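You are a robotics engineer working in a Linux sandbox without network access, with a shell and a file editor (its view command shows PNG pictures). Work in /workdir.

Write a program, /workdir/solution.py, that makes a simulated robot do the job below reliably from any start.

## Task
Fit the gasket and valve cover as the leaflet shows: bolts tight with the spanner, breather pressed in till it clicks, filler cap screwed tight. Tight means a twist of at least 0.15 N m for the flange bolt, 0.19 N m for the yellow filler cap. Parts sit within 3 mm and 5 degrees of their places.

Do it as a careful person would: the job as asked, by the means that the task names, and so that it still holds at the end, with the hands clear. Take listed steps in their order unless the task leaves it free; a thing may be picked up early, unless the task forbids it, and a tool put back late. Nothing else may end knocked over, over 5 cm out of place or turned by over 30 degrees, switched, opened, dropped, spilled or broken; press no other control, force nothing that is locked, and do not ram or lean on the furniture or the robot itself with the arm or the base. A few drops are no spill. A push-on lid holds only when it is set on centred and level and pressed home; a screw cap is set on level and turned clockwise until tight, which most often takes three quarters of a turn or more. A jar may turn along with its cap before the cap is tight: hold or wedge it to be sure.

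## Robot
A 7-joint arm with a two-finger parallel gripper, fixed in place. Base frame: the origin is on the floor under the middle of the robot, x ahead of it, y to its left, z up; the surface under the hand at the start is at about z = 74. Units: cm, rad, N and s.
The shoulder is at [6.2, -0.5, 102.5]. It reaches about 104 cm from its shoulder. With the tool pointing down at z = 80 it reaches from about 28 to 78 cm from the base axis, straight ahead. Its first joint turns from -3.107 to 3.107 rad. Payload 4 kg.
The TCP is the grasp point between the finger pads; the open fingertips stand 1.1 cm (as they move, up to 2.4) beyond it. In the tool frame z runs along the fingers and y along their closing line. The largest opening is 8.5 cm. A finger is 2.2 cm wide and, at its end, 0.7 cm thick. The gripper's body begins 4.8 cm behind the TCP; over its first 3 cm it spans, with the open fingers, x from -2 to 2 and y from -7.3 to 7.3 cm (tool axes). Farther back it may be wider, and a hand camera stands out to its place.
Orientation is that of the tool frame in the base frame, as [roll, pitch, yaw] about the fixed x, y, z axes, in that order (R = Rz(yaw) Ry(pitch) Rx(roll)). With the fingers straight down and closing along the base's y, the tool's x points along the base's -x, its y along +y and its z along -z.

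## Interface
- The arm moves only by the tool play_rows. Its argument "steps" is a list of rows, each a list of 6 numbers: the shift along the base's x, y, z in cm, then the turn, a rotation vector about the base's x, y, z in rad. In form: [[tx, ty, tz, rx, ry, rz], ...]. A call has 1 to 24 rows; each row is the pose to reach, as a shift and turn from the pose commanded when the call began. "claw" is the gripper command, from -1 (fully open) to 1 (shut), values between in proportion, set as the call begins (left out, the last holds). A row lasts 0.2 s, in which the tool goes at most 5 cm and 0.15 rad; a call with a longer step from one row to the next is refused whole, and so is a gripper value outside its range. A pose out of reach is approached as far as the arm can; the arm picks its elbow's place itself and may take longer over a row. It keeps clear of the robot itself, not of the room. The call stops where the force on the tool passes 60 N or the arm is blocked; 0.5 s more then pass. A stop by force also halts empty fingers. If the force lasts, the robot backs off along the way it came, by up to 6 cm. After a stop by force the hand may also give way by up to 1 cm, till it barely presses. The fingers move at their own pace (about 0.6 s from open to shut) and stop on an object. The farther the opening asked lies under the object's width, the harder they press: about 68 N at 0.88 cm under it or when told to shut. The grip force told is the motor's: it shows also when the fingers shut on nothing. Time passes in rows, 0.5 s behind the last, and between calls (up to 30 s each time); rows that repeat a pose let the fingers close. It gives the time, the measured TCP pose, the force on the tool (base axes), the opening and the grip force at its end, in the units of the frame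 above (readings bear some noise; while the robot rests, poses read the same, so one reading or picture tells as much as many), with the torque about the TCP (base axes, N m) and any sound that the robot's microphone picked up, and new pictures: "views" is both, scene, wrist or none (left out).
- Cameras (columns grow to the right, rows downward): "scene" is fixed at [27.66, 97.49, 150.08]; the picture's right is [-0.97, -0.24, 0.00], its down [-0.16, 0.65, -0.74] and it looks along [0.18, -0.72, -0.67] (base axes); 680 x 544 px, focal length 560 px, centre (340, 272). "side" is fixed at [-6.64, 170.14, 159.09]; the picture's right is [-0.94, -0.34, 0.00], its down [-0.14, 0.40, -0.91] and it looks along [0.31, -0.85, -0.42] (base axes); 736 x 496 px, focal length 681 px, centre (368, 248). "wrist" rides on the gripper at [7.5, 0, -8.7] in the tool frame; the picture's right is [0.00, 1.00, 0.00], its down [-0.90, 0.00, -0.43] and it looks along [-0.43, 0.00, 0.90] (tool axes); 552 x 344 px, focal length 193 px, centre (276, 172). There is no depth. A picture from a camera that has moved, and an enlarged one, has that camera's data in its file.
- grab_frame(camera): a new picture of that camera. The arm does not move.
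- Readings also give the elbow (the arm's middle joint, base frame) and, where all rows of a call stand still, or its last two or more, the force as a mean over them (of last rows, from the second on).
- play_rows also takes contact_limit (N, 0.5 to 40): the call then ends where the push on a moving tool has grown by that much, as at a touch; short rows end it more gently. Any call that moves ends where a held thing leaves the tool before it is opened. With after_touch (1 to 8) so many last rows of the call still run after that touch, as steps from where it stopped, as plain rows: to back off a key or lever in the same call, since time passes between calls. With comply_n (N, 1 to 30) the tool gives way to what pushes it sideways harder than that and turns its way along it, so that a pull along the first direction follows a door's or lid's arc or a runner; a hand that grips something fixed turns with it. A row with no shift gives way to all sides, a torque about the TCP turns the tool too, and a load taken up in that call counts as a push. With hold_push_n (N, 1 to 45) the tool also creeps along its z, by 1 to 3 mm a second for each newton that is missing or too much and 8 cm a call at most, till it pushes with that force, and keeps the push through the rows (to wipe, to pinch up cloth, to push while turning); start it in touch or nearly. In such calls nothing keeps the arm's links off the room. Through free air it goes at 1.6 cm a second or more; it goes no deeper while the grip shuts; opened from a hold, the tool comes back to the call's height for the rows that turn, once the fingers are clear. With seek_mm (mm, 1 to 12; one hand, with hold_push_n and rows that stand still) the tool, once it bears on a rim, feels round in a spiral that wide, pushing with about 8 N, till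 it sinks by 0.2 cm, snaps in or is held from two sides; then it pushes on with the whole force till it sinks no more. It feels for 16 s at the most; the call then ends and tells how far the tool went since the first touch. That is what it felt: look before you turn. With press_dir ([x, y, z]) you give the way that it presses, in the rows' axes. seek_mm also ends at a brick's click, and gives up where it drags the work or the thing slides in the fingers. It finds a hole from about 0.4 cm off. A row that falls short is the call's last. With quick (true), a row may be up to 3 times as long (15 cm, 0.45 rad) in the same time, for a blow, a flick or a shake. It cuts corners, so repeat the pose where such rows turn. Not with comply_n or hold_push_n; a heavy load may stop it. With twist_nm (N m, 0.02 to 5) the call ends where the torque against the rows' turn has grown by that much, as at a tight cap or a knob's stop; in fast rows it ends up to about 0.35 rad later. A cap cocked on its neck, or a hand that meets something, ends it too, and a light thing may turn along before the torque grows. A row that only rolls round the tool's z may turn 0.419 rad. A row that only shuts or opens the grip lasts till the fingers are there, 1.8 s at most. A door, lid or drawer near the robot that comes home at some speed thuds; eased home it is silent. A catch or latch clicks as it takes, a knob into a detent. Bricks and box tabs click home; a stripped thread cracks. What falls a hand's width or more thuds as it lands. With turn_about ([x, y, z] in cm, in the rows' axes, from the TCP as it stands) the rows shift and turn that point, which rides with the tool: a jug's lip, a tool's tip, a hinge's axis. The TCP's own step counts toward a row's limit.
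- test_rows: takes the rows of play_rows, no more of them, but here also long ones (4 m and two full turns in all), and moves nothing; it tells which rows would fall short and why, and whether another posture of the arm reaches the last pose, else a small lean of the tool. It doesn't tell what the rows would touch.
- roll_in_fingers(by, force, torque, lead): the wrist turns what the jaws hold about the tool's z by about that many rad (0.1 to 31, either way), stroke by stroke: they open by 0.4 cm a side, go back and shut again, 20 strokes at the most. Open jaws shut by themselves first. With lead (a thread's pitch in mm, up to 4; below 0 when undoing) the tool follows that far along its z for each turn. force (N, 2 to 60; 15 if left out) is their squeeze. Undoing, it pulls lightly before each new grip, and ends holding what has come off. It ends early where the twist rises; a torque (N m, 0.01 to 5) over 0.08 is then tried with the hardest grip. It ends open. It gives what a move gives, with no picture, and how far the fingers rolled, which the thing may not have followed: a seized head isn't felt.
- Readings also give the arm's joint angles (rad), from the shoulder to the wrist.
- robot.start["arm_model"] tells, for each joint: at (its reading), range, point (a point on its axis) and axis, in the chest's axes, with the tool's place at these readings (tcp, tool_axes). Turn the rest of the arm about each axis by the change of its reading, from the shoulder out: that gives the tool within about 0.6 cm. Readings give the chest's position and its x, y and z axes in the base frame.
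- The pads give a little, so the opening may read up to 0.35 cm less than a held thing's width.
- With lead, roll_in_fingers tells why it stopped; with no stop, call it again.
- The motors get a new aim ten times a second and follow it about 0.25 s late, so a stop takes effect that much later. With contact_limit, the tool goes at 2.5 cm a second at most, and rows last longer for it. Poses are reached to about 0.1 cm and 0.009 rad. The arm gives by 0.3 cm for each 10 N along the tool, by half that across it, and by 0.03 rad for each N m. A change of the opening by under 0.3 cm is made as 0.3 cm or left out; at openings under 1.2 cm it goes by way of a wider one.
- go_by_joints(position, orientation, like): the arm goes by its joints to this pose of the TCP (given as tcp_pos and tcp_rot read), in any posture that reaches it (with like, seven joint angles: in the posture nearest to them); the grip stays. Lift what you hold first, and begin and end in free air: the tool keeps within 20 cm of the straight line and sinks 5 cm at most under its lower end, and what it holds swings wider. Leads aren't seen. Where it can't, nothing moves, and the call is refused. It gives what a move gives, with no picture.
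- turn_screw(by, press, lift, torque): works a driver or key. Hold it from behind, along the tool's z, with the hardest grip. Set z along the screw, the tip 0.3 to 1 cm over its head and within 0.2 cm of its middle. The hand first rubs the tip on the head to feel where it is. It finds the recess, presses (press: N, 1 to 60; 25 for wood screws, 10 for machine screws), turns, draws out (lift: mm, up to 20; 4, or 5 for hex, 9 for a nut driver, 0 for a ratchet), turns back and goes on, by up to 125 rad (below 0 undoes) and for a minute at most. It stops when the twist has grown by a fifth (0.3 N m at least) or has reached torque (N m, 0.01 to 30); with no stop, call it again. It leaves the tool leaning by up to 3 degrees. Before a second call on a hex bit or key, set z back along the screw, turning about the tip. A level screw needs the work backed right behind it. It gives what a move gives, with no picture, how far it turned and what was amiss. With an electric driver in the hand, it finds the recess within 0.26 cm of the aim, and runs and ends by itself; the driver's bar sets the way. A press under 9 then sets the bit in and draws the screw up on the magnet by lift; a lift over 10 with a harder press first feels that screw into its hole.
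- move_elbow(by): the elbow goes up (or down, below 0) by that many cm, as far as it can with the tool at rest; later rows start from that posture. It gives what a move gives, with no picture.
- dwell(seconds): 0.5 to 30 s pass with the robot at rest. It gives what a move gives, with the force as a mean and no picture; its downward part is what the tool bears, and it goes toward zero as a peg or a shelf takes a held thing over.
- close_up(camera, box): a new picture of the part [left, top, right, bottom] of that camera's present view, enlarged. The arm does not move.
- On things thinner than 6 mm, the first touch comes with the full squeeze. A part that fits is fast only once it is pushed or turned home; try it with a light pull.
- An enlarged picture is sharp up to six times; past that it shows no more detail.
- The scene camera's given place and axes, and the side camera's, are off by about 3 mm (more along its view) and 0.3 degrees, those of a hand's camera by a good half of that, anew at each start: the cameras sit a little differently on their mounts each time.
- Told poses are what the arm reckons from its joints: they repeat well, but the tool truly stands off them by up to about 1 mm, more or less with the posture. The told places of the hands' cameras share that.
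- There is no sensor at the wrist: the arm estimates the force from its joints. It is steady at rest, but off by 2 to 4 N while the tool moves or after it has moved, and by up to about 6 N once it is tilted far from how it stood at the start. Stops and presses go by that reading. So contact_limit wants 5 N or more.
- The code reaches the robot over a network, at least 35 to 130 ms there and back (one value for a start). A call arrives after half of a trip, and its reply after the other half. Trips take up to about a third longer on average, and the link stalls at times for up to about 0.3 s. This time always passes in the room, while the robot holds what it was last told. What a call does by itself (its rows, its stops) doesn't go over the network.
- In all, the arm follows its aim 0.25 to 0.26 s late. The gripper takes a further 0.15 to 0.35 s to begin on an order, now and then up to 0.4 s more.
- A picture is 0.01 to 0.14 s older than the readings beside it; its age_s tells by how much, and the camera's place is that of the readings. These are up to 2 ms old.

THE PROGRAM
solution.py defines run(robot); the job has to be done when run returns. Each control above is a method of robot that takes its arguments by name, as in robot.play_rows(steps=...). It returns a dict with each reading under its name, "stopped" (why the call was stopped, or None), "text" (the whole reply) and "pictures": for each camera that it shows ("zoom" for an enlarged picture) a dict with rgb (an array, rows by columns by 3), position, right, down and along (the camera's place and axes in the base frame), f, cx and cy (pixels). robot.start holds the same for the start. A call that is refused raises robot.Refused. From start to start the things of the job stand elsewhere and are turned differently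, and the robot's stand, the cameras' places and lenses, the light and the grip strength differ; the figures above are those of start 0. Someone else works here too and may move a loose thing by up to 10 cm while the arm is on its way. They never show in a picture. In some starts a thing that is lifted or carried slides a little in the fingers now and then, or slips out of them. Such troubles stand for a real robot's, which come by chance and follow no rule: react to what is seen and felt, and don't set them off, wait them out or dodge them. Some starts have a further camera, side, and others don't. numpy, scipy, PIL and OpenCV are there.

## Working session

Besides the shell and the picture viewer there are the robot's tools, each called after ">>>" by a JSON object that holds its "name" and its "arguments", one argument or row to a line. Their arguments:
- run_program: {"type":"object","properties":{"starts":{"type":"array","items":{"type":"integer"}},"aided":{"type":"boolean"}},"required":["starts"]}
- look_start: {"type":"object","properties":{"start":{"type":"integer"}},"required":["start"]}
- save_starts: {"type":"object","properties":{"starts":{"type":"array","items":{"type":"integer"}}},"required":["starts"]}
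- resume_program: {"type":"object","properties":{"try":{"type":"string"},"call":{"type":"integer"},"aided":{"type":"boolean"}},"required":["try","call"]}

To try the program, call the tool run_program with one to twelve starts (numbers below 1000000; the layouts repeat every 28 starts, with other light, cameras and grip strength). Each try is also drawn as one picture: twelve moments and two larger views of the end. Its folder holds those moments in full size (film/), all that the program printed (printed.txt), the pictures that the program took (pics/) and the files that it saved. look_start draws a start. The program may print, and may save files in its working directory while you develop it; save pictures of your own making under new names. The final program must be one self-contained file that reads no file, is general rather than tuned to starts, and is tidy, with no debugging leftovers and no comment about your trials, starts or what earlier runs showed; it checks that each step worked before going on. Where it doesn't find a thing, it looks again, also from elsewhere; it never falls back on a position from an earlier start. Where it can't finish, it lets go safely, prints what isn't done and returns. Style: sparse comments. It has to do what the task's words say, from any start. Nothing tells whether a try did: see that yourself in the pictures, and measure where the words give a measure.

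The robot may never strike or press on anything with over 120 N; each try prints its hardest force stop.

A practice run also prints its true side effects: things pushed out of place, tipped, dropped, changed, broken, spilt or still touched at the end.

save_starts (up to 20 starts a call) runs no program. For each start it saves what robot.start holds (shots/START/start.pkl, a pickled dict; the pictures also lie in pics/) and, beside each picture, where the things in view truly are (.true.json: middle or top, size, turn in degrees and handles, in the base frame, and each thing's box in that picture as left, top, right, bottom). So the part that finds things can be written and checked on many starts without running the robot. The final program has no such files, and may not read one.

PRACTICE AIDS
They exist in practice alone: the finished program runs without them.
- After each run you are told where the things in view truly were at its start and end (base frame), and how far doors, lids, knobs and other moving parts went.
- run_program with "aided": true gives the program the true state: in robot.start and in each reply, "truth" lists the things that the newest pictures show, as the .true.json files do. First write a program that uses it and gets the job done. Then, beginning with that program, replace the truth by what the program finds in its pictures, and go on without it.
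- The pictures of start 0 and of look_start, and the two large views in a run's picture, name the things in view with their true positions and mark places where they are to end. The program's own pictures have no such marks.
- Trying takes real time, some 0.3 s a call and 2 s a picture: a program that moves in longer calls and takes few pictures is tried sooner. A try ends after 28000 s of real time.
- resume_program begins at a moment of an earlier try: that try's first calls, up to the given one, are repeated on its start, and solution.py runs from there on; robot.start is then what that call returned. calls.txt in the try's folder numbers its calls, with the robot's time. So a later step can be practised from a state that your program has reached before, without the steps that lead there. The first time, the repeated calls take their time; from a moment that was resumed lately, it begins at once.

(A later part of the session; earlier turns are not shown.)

```bash
cd /workdir && cat src/h_hand.py
```

```text
# ---------------------------------------------------------------- taking and setting down

def cloud(points, spacing, radius, margin=0.0):
    """Spheres that fill the box round points, widened by margin."""
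    low, high = points.min(0) - margin * (X + Y), points.max(0) + margin * (X + Y)
    return balls(*[np.linspace(a, b, int(np.ceil((b - a) / spacing)) + 1) for a, b in zip(low, high)], radius)


def opened(width, room=1.4):
    return width, min(width + room, FULLY_OPEN)


def towards(goals, room=1.4, rise=HOVER):
    """What it costs a hold to bring its part to one of the goals and to open there by room."""
    def onward(hold, obstacles):
        way = easiest(goals, hold.held, obstacles, opened(hold.width, room), rise=rise)
        return way and way[0]

    return onward


def remembered(onward):
    memo = {}

    def cost(hold, obstacles):
        key = tuple(np.round(hold.held(np.eye(3)).ravel(), 1))
        if key not in memo:
            memo[key] = onward(hold, obstacles)
        return memo[key]

    return cost


def laid(part, places, held, width):
    """The places, tipped as far as the hand's lean demands and raised till part and fingers clear the bench."""
    result = []
    for place in places:
        fingers = (place * held.inv()).R[:, 2]
        excess = np.arccos(np.clip(-fingers[2], -1, 1)) - 0.87
        if excess > (1.5 if part.size < 10 else 0.4 * part.round):
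            continue
        place = place.turned(unit(np.cross(Z, fingers)) * excess) if excess > 0 else place
        tips = carried(place * held.inv(), np.vstack([hand_spheres(round(w, 1)) for w in opened(width)]))
        lowest = min(place(part.shape.points)[:, 2].min(), (tips[:, 2] - tips[:, 3]).min() - 0.06)
        result.append(place if part is spanner else place.shifted((TABLE - lowest) * Z))
    return result


class Hand:
    def __init__(self, arm, bench):
        self.arm, self.bench = arm, bench
        self.part = self.width = self.held = self.gripped = self.planned = self.likeness = self.origin = None
        self.blocked = []

    @property
    def thing(self):
        return self.arm.pose * self.held

    def holds(self, part, thing):
        """The part's holds, but for those that have just failed."""
        marks = 5 * np.eye(3)
        return [hold for hold in HOLDS[part]
                if all(np.abs(thing(hold.tool(marks)) - tool(marks)).max() > 0.7 for tool in self.blocked)]

    def locate(self, part, guess=None):
        """Where a loose part lies. It is shifted first if it lies so that it cannot be made out or gripped."""
        bench = self.bench
        try:
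            thing = bench.locate(part, guess)
        except Askew:
            thing = bench.loose[stick][0]
            bench.lost[part] = (self.move_aside(stick, thing) or self.free(stick, thing)).p
            raise
        return thing if len(self.blocked) < 3 else bench.locate(part, self.free(part, thing))

    def take(self, part, onward):
        """Picks up a part in a hold that onward accepts, first moving it to a better place if need be."""
        bench, onward = self.bench, remembered(onward)

        def direct(thing, obstacles, count=None):
            holds = (h for h in self.holds(part, thing) if h.direct and not (count and onward(h, obstacles) is None))
            return choose_hold(islice(holds, count), thing, obstacles, onward)

        def effort(thing):
            obstacles = bench.obstacles(thing)
            choice = direct(thing, obstacles)
            return choice[0] if choice else 51 - within_grasp(part, thing, obstacles)

        thing = None if part in bench.lost else min(bench.loose[part], key=effort, default=None)
        for _ in range(5):
            thing = self.locate(part, thing)
            choice = direct(thing, bench.obstacles(thing))
            if choice:
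                return self.grasp(part, thing, *choice[1:])
            thing = self.move_aside(part, thing, partial(direct, count=12)) or self.free(part, thing)
        raise Trouble("the %s cannot be taken as it is needed" % part.name)

    def free_places(self, part, near, obstacles):
        top, middle, rest = self.bench.top, part.shape.middle * (X + Y), part.rests[0]
        if part is spanner:
            yield from part.twins(top * flat([*SPANNER_REST, -TABLE], -np.pi / 2) * rest.shifted(-middle))
            return
        lying = rest.shifted(Z * (TABLE - rest(part.shape.points)[:, 2].min()) - middle)
        footprint = cloud(lying(part.shape.points) * (X + Y) + Z * (TABLE + 0.4), 1.0, 0.3, 1.2 if part.large else 3.5)
        spots = [top([x, y, -TABLE]) for x in range(-16, 9, 3) for y in range(-50, 51, 3)]
        spots.sort(key=lambda p: np.linalg.norm((p - near)[:2]) + 2 * abs(np.linalg.norm((p - SHOULDER)[:2]) - 54))
        for p in spots:
            if obstacles.gaps(np.r_[p + Z * (TABLE + 7.1), 7.0][None]) > 0:
                for yaw in np.arange(12) * np.pi / 6:
                    if obstacles.gaps(carried(flat(p, yaw), footprint)).min() > 0:
                        yield flat(p, yaw) * lying

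    def move_aside(self, part, thing, suits=lambda *_: True):
        """Lays a part down in a free place that suits; returns where, or None if it cannot be reached."""
        obstacles = self.bench.obstacles(thing)
        places = list(islice((p for p in self.free_places(part, thing.p, obstacles) if suits(p, obstacles)), 24))
        onward = remembered(lambda hold, _: towards(laid(part, places, hold.held, hold.width))(hold, obstacles))
        choose = partial(choose_hold, self.holds(part, thing), thing, obstacles, onward)
        choice = choose() or choose(clearance=-0.12)
        say('aside', part.name, len(places), bool(choice), (self.bench.top.inv() * thing).p)  # DEV
        if not choice:
            return None
        self.grasp(part, thing, *choice[1:])
        return self.put_down(places)

    def free(self, part, thing):
        """Draws a part that cannot be gripped into the open, or moves a neighbour away; returns where it then lies."""
        bench, spheres = self.bench, carried(thing, part.specks)
        dev_mark(DEV['job'], 'stuck')  # DEV
        near = [(other, pose) for other in PARTS for pose in bench.loose[other]
                if pose is not thing and Boxes(other.boxes(pose)).gaps(spheres).min() < 3]
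        drags = list(self.drags(part, thing))
        enough = (drag for drag in sorted(drags, key=lambda drag: round(abs(np.linalg.norm(drag[0]) - 7)))
                  if within_grasp(part, thing.shifted(drag[0]), bench.obstacles(thing)))
        for drag in islice(enough, 1):
            return self.drag(part, thing, *drag)
        if any(self.move_aside(other, bench.locate(other, pose)) for other, pose in near):
            return thing
        if not drags:
            raise Trouble("the %s cannot be reached" % part.name)
        return self.drag(part, thing, *drags[0])

    def drags(self, part, thing):
        """The ways to draw a part towards open bench, best first, as (shift, tool pose, posture above it)."""
        obstacles, middle = self.bench.obstacles(thing), thing(part.shape.middle)
        outwards = unit(next(self.free_places(part, middle, obstacles)).p - middle)

        def room(shift):
            return obstacles.gaps(carried(thing.shifted(shift), part.specks), first=1)

        def merit(shift):
            far = max(np.linalg.norm((middle + shift - SHOULDER)[:2]) - 64, 0)
            return np.minimum(room(shift), 6).mean() + 0.3 * shift @ outwards - far

        def clear(shift):
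            edge = [self.bench.top.inv()(p)[0] for p in (middle, middle + shift)]
            least = min(room(t * shift).min() for t in np.linspace(0, 1, 16))
            return edge[1] > min(edge[0], -21) and least > min(room(ORIGIN).min(), 0) - 0.15

        spots = thing(part.skin[part.normals @ thing.R[2] > 0.8])
        spots = spots[np.linalg.norm(spots - middle, axis=1).argsort()][::len(spots) // 4 + 1]
        starts = [pose for pose in touches(spots) if ease(pose, obstacles, (0,), clearance=-0.3)]
        starts = starts[:15] + starts[15::len(starts) // 25 + 1]
        shifts = (d * heading(k * np.pi / 12) for d in (2.5, 5, 10, 15) if d < part.size + 2 for k in range(24))
        for shift in sorted(filter(clear, shifts), key=merit, reverse=True):
            for pose in (start.shifted(-0.5 * unit(shift) * part.round) for start in starts):
                if all(ease(pose.shifted(t * shift), obstacles, (0,), clearance=-0.5) for t in (1, 0.67, 0.33, 0)):
                    yield shift, pose, ease(pose, obstacles, (0,), clearance=-0.5)[1]
                    break

    def drag(self, part, thing, shift, pose, q):
        """Slides a part along under the shut fingertips; returns where to."""
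        arm, loose = self.arm, self.bench.loose[part]
        say('rake', part.name, shift, pose.R[:, 2])  # DEV
        arm.grip(0)
        self.bench.go(pose.shifted(HOVER * way_out(pose)), q)
        arm.line(pose.shifted(0.7 * Z), contact_limit=10)
        arm.shift(-1.7 * Z, step=0.15, contact_limit=6)
        last()  # DEV
        arm.shift(shift, step=0.22, hold_push_n=8, press_dir=[0, 0, -1], contact_limit=25)
        last()  # DEV
        arm.shift(HOVER * way_out(pose), contact_limit=25)
        arm.grip(3)
        loose.remove(thing)
        loose.append(thing.shifted(shift))
        self.blocked = []
        return loose[-1]

    def confirm(self, part, thing):
        """A last look at a part from just above it; returns its pose as seen from there."""
        fit = Fit(self.bench.pictures(part, thing), part.shape.moved(Pose(R=thing.R)), Pose(thing.p), FLAT_FREEDOM, 0.4)
        now = fit.pose * Pose(R=thing.R)
        say('hover', thing.inv() * now, fit.quality)  # DEV
        if fit.quality < 0.3 or part.apart(now, thing) > (0.8 if part.large else 0.45):
            raise Trouble("the %s is no longer where it was" % part.name)
        return Pose(now.p, thing.R) if part.round and abs(thing.R[2, 0]) > 0.8 else now

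    def grasp(self, part, thing, hold, q):
        arm, bench, up = self.arm, self.bench, HOVER * way_out(thing * hold.tool)
        arm.grip(hold.gape)
        bench.go((thing * hold.tool).shifted(up), q)
        say('grasp', part.name, HOLDS[part].index(hold), hold.cost, hold.gape, hold.tool)  # DEV
        now = thing if part is stick else self.confirm(part, thing)
        goal = now * hold.tool
        arm.settle(goal, contact_limit=10)
        self.blocked.append(goal)
        if np.linalg.norm(arm.pose.p - goal.p) < 0.25:
            spare = arm.pose(Z * fingertip(hold.width))[2] - TABLE
            if part in (gasket, spanner) and spare < 0.25:
                arm.shift(-(spare + 0.05) * Z)
            arm.grip(hold.width - 0.35 if part is gasket else 0)
        if abs(arm.opening - hold.width) > (0.5 if part is stick else 0.3):
            last()  # DEV
            arm.grip(hold.gape)
            arm.shift(up)
            raise Trouble("the %s was not gripped" % part.name)
        bench.loose[part].remove(thing)
        self.part, self.width, self.origin, self.blocked, arm.dropped = part, arm.opening, now, [], False
        self.held = self.gripped = hold.held.shifted(arm.pose.inv()(goal.p) * (X + Z))
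        self.planned = hold.held
        self.likeness = None if part.large or part is stick else Likeness(self.picture(), part.shape.placed(self.thing))
        caught = arm.lift(goal.shifted(up), step=0.8, contact_limit=25)
        self.check()
        if caught:
            arm.line(goal, contact_limit=25)
            self.release(hold.gape, up)
            self.blocked.append(goal)
            raise Trouble("the %s does not come free" % part.name)

    def check(self):
        arm, part = self.arm, self.part
        if arm.dropped or arm.opening < 0.15:
            self.part, self.bench.lost[part] = None, self.thing(part.shape.middle)
            raise Trouble("the %s slipped out of the fingers" % part.name)
        if abs(arm.opening - self.width) > 0.35:
            self.width = arm.opening
            raise Trouble("the %s has shifted in the fingers" % part.name)

    def picture(self):
        return self.arm.snap((self.arm.pose * self.gripped)(self.part.shape.points), margin=1.2)

    def follow(self, held):
        """Takes note of where the part now sits in the hand; plans are made anew only after a real slide."""
        say('follow', self.held.inv() * held, dev_err(self.part, self.arm.pose * held, self.arm.pose))  # DEV
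        self.held = held * Pose(R=rot(X * rotvec(held.R.T @ self.held.R) * self.part.round))
        change = self.planned * self.held.inv()
        if np.linalg.norm(change.p) > 0.4 or np.linalg.norm(rotvec(change.R)) > 0.06:
            self.planned = held

    def sight(self, views):
        """Fits the held part, which can slide and pitch between the pads; returns whether it was seen well."""
        pads = Pose(Z * (fingertip(self.arm.opening) - 0.5))
        shape, freedom, reach, needed = self.part.shape, (0.6, 0.04, 0.4, 0.02, 0.2, 0.02), 0.6, 0.4
        if self.part is spanner:
            shape, freedom, reach, needed = Shape(JAWS, any_edge), (0.4, 0.03, 0.04, 0.01, 0.1, 0.01), 0.3, 0.7
            pads.R = self.held.R
        if self.part is bolt:
            pads, freedom, reach, needed = Pose(self.held.p, self.arm.mount.R), (0.03, 0.1, 0, 0.1, 0.1, 0.1), 0.4, 0.5
        fit = Fit(views, shape.moved(pads.inv() * self.held), self.arm.pose * pads, freedom, reach)
        say('sight', fit.quality)  # DEV
        if fit.quality > needed:
            self.follow(self.arm.pose.inv() * fit.pose * pads.inv() * self.held)
        return fit.quality > needed

    def watch(self):
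        """Follows any slide of the part in the fingers."""
        self.check()
        if self.part.large:
            if not self.sight(self.bench.pictures(self.part, self.thing)):
                raise Trouble("the %s has turned in the fingers" % self.part.name)
        elif self.part is not spanner or not self.sight([self.arm.snap(self.thing.p, margin=2.2)]):
            view = self.picture()
            self.follow(self.likeness.slide(view) * self.gripped)
            if self.part is bolt:
                self.sight([view])

    def carry(self, goals, room=1.4, rise=HOVER):
        """Brings the part over the goal that is easiest to reach, and returns that goal."""
        for _ in range(4):
            planned = self.planned
            goal = self.hover(goals, room, rise)
            self.watch()
            if self.planned is planned:
                return goal
        raise Trouble("the %s keeps sliding in the fingers" % self.part.name)

    def hover(self, goals, room=1.4, rise=HOVER):
        way = easiest(goals, self.planned, self.bench.obstacles(), opened(self.width, room), rise=rise, clearance=-0.05)
        if not way:
            raise Trouble("the %s cannot be brought to its place" % self.part.name)
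        _, goal, q = way
        tool, load = goal * self.planned.inv(), carried(self.held, cloud(self.part.shape.points, 3.0, 0.1))
        try:
            self.bench.go(tool.shifted(rise * way_out(tool)), q, load)
        finally:
            self.check()
        return goal

    def steer(self, goal, point=ORIGIN):
        """Brings the part to goal, most exactly at its point."""
        stop = self.arm.settle(goal * self.held.inv(), self.held(point), contact_limit=10)
        self.check()
        return stop

    def lower(self, goal, force, beyond=0.4):
        """Lowers the part until it bears on something; returns how far above goal that is."""
        for _ in range(2):
            before = self.thing.p[2] - goal.p[2]
            self.arm.shift(-(before + beyond) * Z, step=0.15, contact_limit=force)
            self.check()
            left = self.thing.p[2] - goal.p[2]
            if left < 0.3:
                break
        return left

    def release(self, width, away=HOVER * Z):
        """Lets go and draws back; returns where the part was left."""
        part, thing, self.part = self.part, self.part.plain(self.thing), None
        self.bench.loose[part].append(thing)
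        self.arm.grip(min(width, FULLY_OPEN))
        self.arm.shift(away, step=0.8, contact_limit=25)
        return thing

    def put_down(self, places):
        goal = self.hover(laid(self.part, places, self.planned, self.width))
        if self.likeness:
            self.watch()
        self.steer(goal.shifted(0.7 * Z))
        self.lower(goal, 8, beyond=0.15)
        return self.release(self.width + 1.4)

    def let_go(self):
        """Gets clear after a mishap, laying down whatever is still held."""
        arm = self.arm
        if self.part is None and arm.reply["finger_force"] > 5:
            arm.grip(min(arm.opening + 1.2, FULLY_OPEN))
        arm.shift(3 * Z, contact_limit=25)
        for _ in range(2):
            if self.part:
                with suppress(Trouble):
                    self.put_down(list(islice(self.free_places(self.part, self.origin.p, self.bench.obstacles()), 60)))
        if self.part:
            arm.shift((TABLE - self.thing.p[2]) * Z, step=0.4, contact_limit=8)
            self.release(self.width + 1.4)
```

```bash
cd /workdir && cat src/i_job.py
```

```text
# ---------------------------------------------------------------- the job

BOLT_TWIST, CAP_TWIST = 0.5, 0.6
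BOLT_TIP = np.array([4.3, 0, 0])
THREAD, PITCH, CAP_PITCH = 0.55, 0.1, 0.4
HEX_TOP, HEX_ACROSS = 0.83, 0.98
JAW_HEIGHT, JAW_THICK = 0.88, 0.48
STANDOFF, ENGAGED = 2.0, 0.25
NOTCH = np.radians(5)


def jaws_of(pose, up):
    """The frame of a spanner's jaws, whichever side of it is up: x out of their mouth, z towards up."""
    return pose * flat(ORIGIN, JAW_ANGLE) * (Pose() if pose.R[:, 2] @ up > 0 else OVER)


def jaws_at(centre, slope, yaw, off):
    """The jaws drawn off a bolt's centre, the shaft rising by slope."""
    return flat(centre - off * heading(yaw), yaw).turned(np.cross(Z, heading(yaw)) * slope, centre)


def stroke_start(first, corner):
    """The earliest yaw of a swing at which the jaws fit a head that has a corner at that bearing."""
    return first + 0.05 - (first + 0.05 - corner) % (np.pi / 3)


class Job:
    def __init__(self, robot):
        self.arm = Arm(robot)
        self.bench = Bench(self.arm)
        self.hand = Hand(self.arm, self.bench)
        self.spanner_way, self.corners, self.jaw_height, self.cap_turns = None, {}, JAW_HEIGHT, 0.0

    @property
    def mouths(self):
        return self.bench.fitted[cover][0](np.column_stack([BOLT_HOLES, np.full(len(BOLT_HOLES), BOSS_HEIGHT)]))

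    def fix(self, part, thing, seat):
        self.bench.loose[part].remove(thing)
        self.bench.fitted[part].append(seat)

    def unfix(self, part, why):
        self.bench.lost[part] = self.bench.fitted[part].pop().p
        return Trouble("the %s %s" % (part.name, why))

    def seat(self, part):
        return self.bench.head.shifted(GASKET_THICK * Z * (part is cover))

    def seated(self, part):
        """Looks whether the gasket or the cover lies on its seat, and takes note."""
        bench, seat = self.bench, self.seat(part)
        bench.loose[part], bench.fitted[part] = [seat], []
        bench.lost.pop(part, None)
        views = bench.ear_views(seat.shifted(BOSS_HEIGHT * Z * (part is cover)))
        free = Fit(views, part.shape, seat, (0.5, 0.5, 0.3, 0.05, 0.05, 0.03), 0.5, finest=0.15).pose
        level = Fit(views, part.shape, flat(free.p, free.yaw).at_height(seat.p[2]), FLAT_FREEDOM, 0.2, finest=0.15)
        say('laid', part.name, seat.inv() * free, seat.inv() * level.pose, level.quality, coloured(views, part, seat), part.apart(level.pose, seat), part.apart(free, level.pose), dev_err(part, level.pose), tru(part.name))  # DEV
        there = level.quality > 0.45 and coloured(views, part, level.pose) > 0.5
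        if there and part.apart(level.pose, seat) < 0.25 and part.apart(free, level.pose) < 0.9:
            self.fix(part, seat, level.pose)
        return bool(bench.fitted[part])

    def fell_home(self, part):
        return np.linalg.norm((self.bench.lost.get(part, ORIGIN) - self.bench.head.p)[:2]) < 3 and self.seated(part)

    def lay_gasket(self):
        hand, seat = self.hand, self.seat(gasket)
        if self.fell_home(gasket):
            return
        hand.take(gasket, towards([seat.shifted(Z)]))
        hand.carry([seat.shifted(Z)])
        goal = seat * Pose(0.7 * Z, rot(np.cross(seat.inv()(self.arm.pose.p) * X, Z) * 0.013))
        hand.steer(goal.shifted(Z))
        hand.lower(goal, 6)
        hand.release(2.0)
        if not self.seated(gasket):
            raise Trouble("the gasket does not lie on its seat")

    def lay_cover(self):
        hand, seat = self.hand, self.seat(cover)
        if self.fell_home(cover):
            return
        hand.take(cover, towards([seat]))
        hand.carry([seat])
        hand.steer(seat.shifted(Z))
        left = hand.lower(seat, 10)
        say('lower', left)  # DEV
        hand.release(hand.width + 2.2)
        if not self.seated(cover):
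            raise Trouble("the cover does not lie on its seat")

    def stand_over(self, point, yaws, widths, skip, rise):
        """Brings the open fingers over point, as upright as the arm can; returns the pose with their tips on it."""
        arm, obstacles = self.arm, self.bench.obstacles(skip)
        back = np.cross(heading(bearing(point - SHOULDER)), Z)
        for lean in np.arange(0, 0.3, 0.02):
            poses = [down(point + Z * fingertip(widths[0]), yaw).turned(back * lean, point) for yaw in yaws]
            way = easiest(poses, Pose(), obstacles, widths, rise=rise)
            if way:
                say('over', lean, way[2])  # DEV
                arm.grip(widths[1])
                self.bench.go(way[1].shifted(rise * Z), way[2])
                return way[1]
        raise Trouble("the hand cannot get over a part")

    def feel_in(self):
        self.arm.play([self.arm.aim] * 3, hold_push_n=8, seek_mm=5, press_dir=[0, 0, -1])
        last()  # DEV
        self.hand.check()

    def withdraw(self, width):
        """Lets go of an upright part and backs off it."""
        self.arm.grip(width)
        return self.hand.release(width, Z - 3 * self.arm.pose.R[:, 2])

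    def insert_bolt(self, k):
        arm, bench, hand, mouth = self.arm, self.bench, self.hand, self.mouths[k]
        goals, standing = upright_at(mouth + 1.3 * Z), Pose(mouth + THREAD * Z, UPRIGHT)
        if np.linalg.norm((bench.lost.get(bolt, ORIGIN) - mouth)[:2]) < 3 and bench.look(mouth, 20):
            if Fit([arm.snap(mouth, margin=2.5)], BOLT_HEAD, standing, (0.4, 0.3, 0.3, 0.4, 0, 0), 0.4).quality > 0.5:
                del bench.lost[bolt]
                return bench.fitted[bolt].append(standing)
        hand.take(bolt, towards(goals))
        goal = hand.carry(goals)
        for aside in [ORIGIN] + [0.22 * heading(a) for a in np.arange(6) * np.pi / 3]:
            hand.steer(goal.shifted(3.3 * Z + aside), BOLT_TIP)
            hand.picture(); say('aim', dev_err(bolt, hand.thing), (hand.thing(BOLT_TIP) - mouth))  # DEV
            if hand.lower(goal, 6, beyond=0.6) < 0.5:
                say('drop', hand.thing.p - standing.p); last()  # DEV
                return self.fix(bolt, self.withdraw(hand.width + 1.4), standing)
            say('SEEK', hand.thing(BOLT_TIP) - mouth)  # DEV
            arm.shift((goal.p[2] + 3.5 - hand.thing.p[2]) * Z)
            hand.watch()
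        raise Trouble("the bolt did not go into its hole")

    def run_down(self, k):
        """Turns a bolt in with a light grip, only as far as it runs freely."""
        arm, bolts, mouth = self.arm, self.bench.fitted[bolt], self.mouths[k]
        bolts[k] = Pose(mouth, UPRIGHT).at_height(bolts[k].p[2])
        pose = self.stand_over(bolts[k].p + 0.3 * Z, [bearing(mouth - SHOULDER) + 0.52], (HEX_ACROSS, 2.2), bolts[k], 2.0)
        upright, stops = pose.R[2, 2] < -0.9999, 0
        if arm.settle(pose, contact_limit=10):
            raise Trouble("the fingers did not get round the bolt's head")
        if arm.grip(HEX_ACROSS - 0.4) < HEX_ACROSS - 0.2:
            raise self.unfix(bolt, "does not stand in its hole")
        arm.grip(2.2)
        for _ in range(16 if upright else 60):
            twist = dict(torque=0.06, by=10.4 if upright else 1.05) if stops < 2 else dict(by=1.05)
            stop = arm.call("roll_in_fingers", force=7, lead=10 * PITCH, **twist)
            rolled = arm.reply["fingers rolled"]
            say('rolled', rolled, bool(stop))  # DEV
            sunk = min(rolled / (2 * np.pi) * PITCH, bolts[k].p[2] - mouth[2])
            bolts[k], pose = bolts[k].shifted(-sunk * Z), pose.shifted(-sunk * Z)
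            stops = stops + 1 if stop and rolled < 0.7 else int(bool(stop))
            if stops >= 2:
                arm.shift(2 * Z, contact_limit=25)
                if self.bolt_down(k):
                    bolts[k] = Pose(mouth, UPRIGHT)
                    return
            arm.settle(down(pose.p, arm.pose.yaw) if upright else pose, turn=0.14, contact_limit=25)
        raise Trouble("the bolt does not run down")

    def bolt_down(self, k):
        """Whether a bolt's flange is on its boss, by the turns it has made or else by its looks."""
        guess, boss = self.bench.fitted[bolt][k], self.mouths[k][2]
        if guess.p[2] < boss + 0.1:
            return True
        fit = Fit([self.arm.snap(guess.p, margin=2)], BOLT_HEAD, guess, (0.5, 0.06, 0.06, 0.4, 0, 0), 0.5)
        say('down?', guess.p[2] - boss, fit.pose.p[2] - boss, fit.quality)  # DEV
        return fit.pose.p[2] - boss < 0.4 * (guess.p[2] - boss)

    def fit_bolt(self, k):
        if len(self.bench.fitted[bolt]) == k:
            self.insert_bolt(k)
            if k == 0:
                self.seated(cover)
        if not self.bench.fitted[cover]:
            self.lay_cover()
        self.run_down(k)

    def swing_of(self, k, held, obstacles):
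        """The best stretch through which the spanner can turn a bolt, as (cost, slope, first yaw, last yaw); or None."""
        centre, tool = self.mouths[k] + JAW_HEIGHT * Z, jaws_of(held, -Z).inv()
        shaft = carried((tool * held).shifted(-0.23 * Z), balls(np.arange(-15.5, -1.9, 0.5), [-0.4, 0.4], [0], 0.38))
        swings = []
        for slope in (0.06, 0.13, 0.22):
            ways = []
            for yaw in np.arange(0, 2 * np.pi - 0.01, NOTCH):
                way = True
                for jaws in (jaws_at(centre, slope, yaw, off) for off in (0, STANDOFF)):
                    way = (way and obstacles.gaps(carried(jaws, shaft)).min() > 0
                           and ease(jaws * tool, obstacles, (1.0,), 2.0, 0.25))
                ways.append(way)
            for i, notches in product(range(len(ways)), (14, 13, 11, 9, 7, 5)):
                swing, first, end = (ways * 2)[i:i + notches + 1], (i + notches) * NOTCH, i * NOTCH
                if (all(swing) and np.abs(np.diff([way[1] for way in swing], axis=0)).max() < 1.2
                        and stroke_start(first, self.corners.get(k, first)) > end + 1.5 * NOTCH):
                    cost = max(way[0] for way in swing) + 5 * slope + 14 - notches + 8 * (notches < 13)
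                    swings.append((cost, slope, first, end))
            if swings and min(swings)[0] < 6:
                break
        return min(swings, default=None)

    def take_spanner(self, k):
        def onward(hold, obstacles):
            swings = [self.swing_of(n, hold.held, obstacles) for n in range(k, bolt.count)]
            return swings[0] and np.mean([swing[0] if swing else 25 for swing in swings])

        if self.spanner_way is None:
            self.spanner_way = sum((pose.R[:, 0] for pose in self.bench.loose[spanner]), ORIGIN)
        self.hand.take(spanner, onward)

    def return_spanner(self):
        bench, hand = self.bench, self.hand
        places = list(hand.free_places(spanner, None, None))
        if hand.part:
            hand.put_down([place for place in places if place.R[:, 0] @ self.spanner_way >= 0])
        for _ in range(3):
            thing = hand.locate(spanner, *bench.loose[spanner])
            if min(spanner.apart(thing, place) for place in places) < 2:
                return
            if not hand.move_aside(spanner, thing):
                hand.free(spanner, thing)
        raise Trouble("the spanner is not back on its rest")

    def wielding(self, jaws):
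        """The tool pose that puts the spanner's jaws there."""
        return jaws * jaws_of(self.hand.held, -Z).inv()

    def twist(self, centre):
        return self.arm.torque[2] + np.cross(self.arm.pose.p - centre, self.arm.force)[2] / 100

    def bring_spanner(self, k):
        """Brings the spanner's jaws before a bolt; returns their slope and the yaws between which they can swing."""
        hand = self.hand
        for _ in range(5):
            planned = hand.planned
            swing = hand.part and self.swing_of(k, planned, self.bench.obstacles())
            if not swing or spanner.apart(planned, hand.gripped) > 2.5:
                if hand.part:
                    hand.let_go()
                self.take_spanner(k)
                continue
            _, slope, first, end = swing
            say('swing', np.array(swing))  # DEV
            jaws = jaws_at(self.mouths[k] + self.jaw_height * Z, slope, (first + end) / 2, STANDOFF)
            goal = hand.hover([self.wielding(jaws) * hand.held], 0.0, 2.0)
            hand.watch()
            if hand.planned is planned and not hand.steer(goal):
                return slope, first, end
        raise Trouble("the spanner cannot be brought to a bolt")

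    def sight_bolt(self, k):
        """Sees the jaws and the bolt's head in one picture; returns the head's middle and the bearing of a corner."""
        hand, mouth = self.hand, self.mouths[k]
        for _ in range(2):
            hand.check()
            view = self.arm.snap([hand.thing.p, mouth + JAW_HEIGHT * Z], margin=1.4)
            head = Fit([view], BOLT_HEAD, Pose(mouth, UPRIGHT), (0, 0.3, 0.3, 0.3, 0, 0), 0.35)
            if hand.sight([view]) and head.quality > 0.4:
                return head.pose.p + self.jaw_height * Z, hexagon(view, head.pose.p + HEX_TOP * Z, HEX_ACROSS)
            hand.watch()
        raise Trouble("the spanner's jaws are not seen before the bolt")

    def feel_height(self, k, jaws, yaw):
        """Rests the jaws' tips on the bolt's boss, since pictures tell their height only roughly."""
        arm, hand, boss = self.arm, self.hand, self.mouths[k][2]
        tips, over = np.array([0.8, 0, -JAW_THICK]), jaws(yaw, 1.45)
        resting = self.wielding(over.shifted((boss - over(tips)[2]) * Z)) * hand.held
        arm.shift(0.7 * Z)
        hand.steer(resting.shifted(0.9 * Z))
        hand.lower(resting, 6, beyond=0.5)
        touched = arm.pose
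        arm.shift(0.5 * Z)
        arm.line(self.wielding(jaws(yaw, STANDOFF).shifted(0.2 * Z)))
        self.sight_bolt(k)
        self.jaw_height = JAW_HEIGHT - 0.05 + np.clip(jaws_of(touched * hand.held, Z)(tips)[2] - boss, -0.3, 0.5)
        say('felt', self.jaw_height)  # DEV

    def engage(self, jaws, yaw):
        """Slides the jaws onto the head, swaying them from side to side where they butt on it."""
        arm, home = self.arm, self.wielding(jaws(yaw, ENGAGED))
        self.hand.steer(self.wielding(jaws(yaw, 1.6)) * self.hand.held)
        for sway in (0, 0.2, -0.3, 0.4):
            if sway:
                pressed, aside = arm.pose.shifted(0.25 * heading(yaw)), sway * np.cross(Z, heading(yaw))
                arm.play([pressed.shifted(aside * np.sin(a)) for a in np.linspace(0, 2 * np.pi, 22)], contact_limit=20)
            arm.line(home, step=0.2, contact_limit=10)
            say('engage', sway, jaws(yaw, 0).R.T @ (arm.pose.p - home.p), arm.force)  # DEV
            self.hand.check()
            if np.linalg.norm(arm.pose.p - home.p) < 0.3:
                return True
        return False

    def stroke(self, jaws, yaw, end):
        """Turns the bolt until it is tight or the swing ends; returns the yaw reached, and whether it is tight."""
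        twists = [0.0] * 3
        for yaw in np.linspace(yaw, end, int((yaw - end) / NOTCH) + 2)[1:]:
            self.arm.play([self.wielding(jaws(yaw, ENGAGED))] * 3, twist_nm=0.8)
            twists.append(self.twist(jaws(yaw, 0).p))
            tight = max(np.mean(twists[-3:]), twists[-1] / (1.2 if yaw == end else 2)) >= BOLT_TWIST
            if tight:
                break
        say('stroke', np.degrees([yaw, end]), np.round(twists[3:], 2))  # DEV
        yaw += 0.02 + 0.08 * np.clip(twists[-1], 0, 1)
        self.arm.play([self.wielding(jaws(yaw, ENGAGED))] * 3)
        return yaw, tight

    def tighten(self, k):
        """Takes strokes until two in a row, each with the spanner set on anew, meet the full twist."""
        arm, hand = self.arm, self.hand
        planned, firm = False, 0
        for n in range(16):
            if planned is not hand.planned:
                slope, first, end = self.bring_spanner(k)
                planned, yaw = hand.planned, (first + end) / 2
            centre, self.corners[k] = self.sight_bolt(k)
            start = stroke_start(first, self.corners[k])
            if start < end + 1.5 * NOTCH:
                planned = False
                arm.shift(2 * Z)
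                continue
            back = np.r_[np.linspace(yaw, start, 14), start]
            if arm.play([self.wielding(jaws_at(centre, slope, a, STANDOFF)) for a in back]):
                hand.check()
                raise Trouble("the spanner was stopped beside the bolt")
            centre, corner = self.sight_bolt(k)
            yaw = start + np.clip(wrap(corner - start, np.pi / 3) / 2, -0.05, 0.05)
            say('hex', centre - self.mouths[k], np.degrees([start, yaw]))  # DEV
            jaws = partial(jaws_at, centre, slope)
            engaged = self.engage(jaws, yaw)
            if engaged:
                yaw, tight = self.stroke(jaws, yaw, end)
                firm = firm + 1 if tight else 0
            arm.line(self.wielding(jaws(yaw, STANDOFF)), step=0.4)
            if firm == 2:
                arm.shift(2 * Z)
                return
            if not engaged or not firm and n % 4 == 3 or DEV.get('feel'):  # DEV
                self.feel_height(k, jaws, yaw)  # DEV
                continue  # DEV
            if not engaged or not firm and n % 4 == 3:
                self.feel_height(k, jaws, yaw)
        raise Trouble("the bolt did not come tight")

    def press(self):
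        """Pushes down in small steps until the breather clicks or the push is as hard as it may be."""
        arm, start = self.arm, self.arm.force[2]
        for _ in range(20):
            if "snap" in arm.heard or arm.force[2] - start > 46 or arm.play([arm.aim.shifted(-0.15 * Z)] * 3):
                break
        say('pressed', arm.heard, arm.force[2] - start, tru('breather'))  # DEV
        arm.shift(Z * 0.012 * max(arm.force[2] - start, 0), step=0.2)

    def insert_breather(self):
        arm, hand = self.arm, self.hand
        goals = upright_at(self.bench.fitted[cover][0](GROMMET))
        hand.take(breather, towards(goals))
        goal = hand.carry(goals, rise=3.0)
        hand.steer(goal.shifted(1.6 * Z), 1.2 * X)
        say('aim', dev_err(breather, hand.thing))  # DEV
        arm.heard = ""
        if hand.lower(goal, 6) > 1.1:
            self.feel_in()
        say('left', hand.thing.p - goal.p)  # DEV
        if hand.thing.p[2] - goal.p[2] > 1.15 or np.linalg.norm((hand.thing.p - goal.p)[:2]) > 0.7:
            raise Trouble("the breather did not go into its grommet")
        self.press()
        say("at", hand.thing.p - goal.p)  # DEV
        self.fix(breather, self.withdraw(hand.width + 1.4), goal)

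    def fit_breather(self):
        """Presses the breather in from the grip, and from above where it has not clicked by then."""
        arm, fitted = self.arm, self.bench.fitted[breather]
        if not fitted:
            self.insert_breather()
        if "snap" in arm.heard and not DEV.get('top'):  # DEV
            return  # DEV
        arm.heard = ""  # DEV
        if "snap" not in arm.heard:
            tip = fitted[0](-3.4 * X)
            pose = self.stand_over(tip, bearing(tip - SHOULDER) + np.array([0, 1.5, -1.5]), (0, 0), fitted[0], 2.0)
            arm.line(pose.shifted(-0.4 * Z), step=0.15, contact_limit=8)
            if arm.pose.p[2] > pose.p[2] - 0.3:
                self.press()
            height = arm.pose.p[2] - pose.p[2]
            say('top press', height)  # DEV
            arm.shift(2 * Z)
            if "snap" not in arm.heard and not -0.25 < height < 0.12:
                raise self.unfix(breather, "did not click in")

    def set_cap(self):
        hand = self.hand
        goals = [flat(self.bench.fitted[cover][0](FILLER - 0.2 * Z), yaw) for yaw in np.arange(12) * np.pi / 6]
        hand.take(cap, towards(goals, rise=2.0))
        goal = hand.carry(goals, rise=2.0)
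        hand.steer(goal.shifted(0.7 * Z))
        left = hand.lower(goal, 6)
        say('aim', dev_err(cap, hand.thing), left)  # DEV
        self.fix(cap, hand.release(hand.width + 1.4, 2.8 * Z), goal)
        self.cap_turns = 0.0

    def wind_cap(self, sense):
        """Turns the cap by its rib through one stroke, clockwise for a sense of 1; returns whether it came tight."""
        arm, fitted, twist = self.arm, self.bench.fitted[cap], 0.0
        arm.roll_to(1.07 * sense + wrap(arm.roll - 1.07 * sense, np.pi))
        if abs(arm.grip(0) - 1.2) > 0.3:
            raise self.unfix(cap, "is not on its neck")
        start = arm.roll
        if arm.roll_to(-sense * np.pi / 2, **(dict(hold_push_n=6, twist_nm=0.5) if sense > 0 else {})):
            last()  # DEV
            for _ in range(8):
                arm.play([arm.aim.turned(-0.02 * Z)] * 3)
                twist = arm.torque[2]
                if twist >= CAP_TWIST:
                    break
            arm.play([arm.pose] * 2)
        last(); say('wound', start - arm.roll, float(twist), tru('cap'))  # DEV
        self.cap_turns += (start - arm.roll) / (2 * np.pi)
        height = self.bench.fitted[cover][0](FILLER)[2] - 0.25 - CAP_PITCH * np.clip(self.cap_turns, 0, 1.5)
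        fitted[0] = flat(arm.pose.p, arm.pose.yaw).at_height(height)
        arm.grip(5.6)
        arm.line(down(fitted[0].p + (2.35 + fingertip(1.2)) * Z, arm.aim.yaw))
        return twist >= CAP_TWIST

    def fit_cap(self):
        arm, fitted = self.arm, self.bench.fitted[cap]
        if not fitted:
            self.set_cap()
        first = bearing(fitted[0].p - SHOULDER) + 1.07
        yaw = first + wrap(fitted[0].yaw - first, np.pi)
        if arm.settle(self.stand_over(fitted[0].p + 2.35 * Z, [yaw], (1.2, 5.6), fitted[0], 1.8), contact_limit=10):
            raise self.unfix(cap, "does not sit level")
        if not any(self.wind_cap(1) for _ in range(7)):
            raise self.unfix(cap, "does not come tight")
        if self.cap_turns < 0.5:
            for _ in range(3):
                self.wind_cap(-1)
            raise self.unfix(cap, "went on askew")
        arm.shift(2.2 * Z)

    def stand_clear(self):
        self.bench.look(self.bench.top([-10, 0, 0]), 42, self.bench.head.yaw)

    def steps(self):
        bolts = range(bolt.count)
        return ([("find the cylinder head", self.bench.find_head), ("find the parts", self.bench.survey),
                 ("lay the gasket", self.lay_gasket), ("lay the cover", self.lay_cover)]
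                + [("put in bolt %d" % (k + 1), partial(self.fit_bolt, k)) for k in bolts]
                + [("tighten bolt %d" % (k + 1), partial(self.tighten, k)) for k in bolts]
                + [("put the spanner back", self.return_spanner), ("press the breather in", self.fit_breather),
                   ("screw the filler cap on", self.fit_cap)])

    def attempt(self, name, step, tries=8):
        """Does a step, getting clear and beginning it anew after each mishap; returns whether it was done."""
        while tries > 0:
            for action in (step, self.hand.let_go):
                try:
                    action()
                except (Trouble, self.arm.robot.Refused) as trouble:
                    print("%s: %s" % (name, trouble))
                    dev_trouble(name, trouble)  # DEV
                    tries -= 4 if isinstance(trouble, Missing) else 1
                else:
                    if action is step:
                        return True
        return False


def run(robot):
    robot = DevRobot(robot)  # DEV
    job = Job(robot)
    steps = job.steps()
    steps = dev_steps(job, steps)  # DEV
    undone, halted = [], False
    for name, step in steps:
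        if halted or not job.attempt(name, step):
            undone.append(name)
            halted = halted or "spanner" not in name or job.hand.part is not None
    if job.bench.leaflet and job.hand.part is None:
        job.attempt("stand clear", job.stand_clear)
    print("Not done: " + ", ".join(undone) if undone else "Done.")
    dev_end(undone)  # DEV
```

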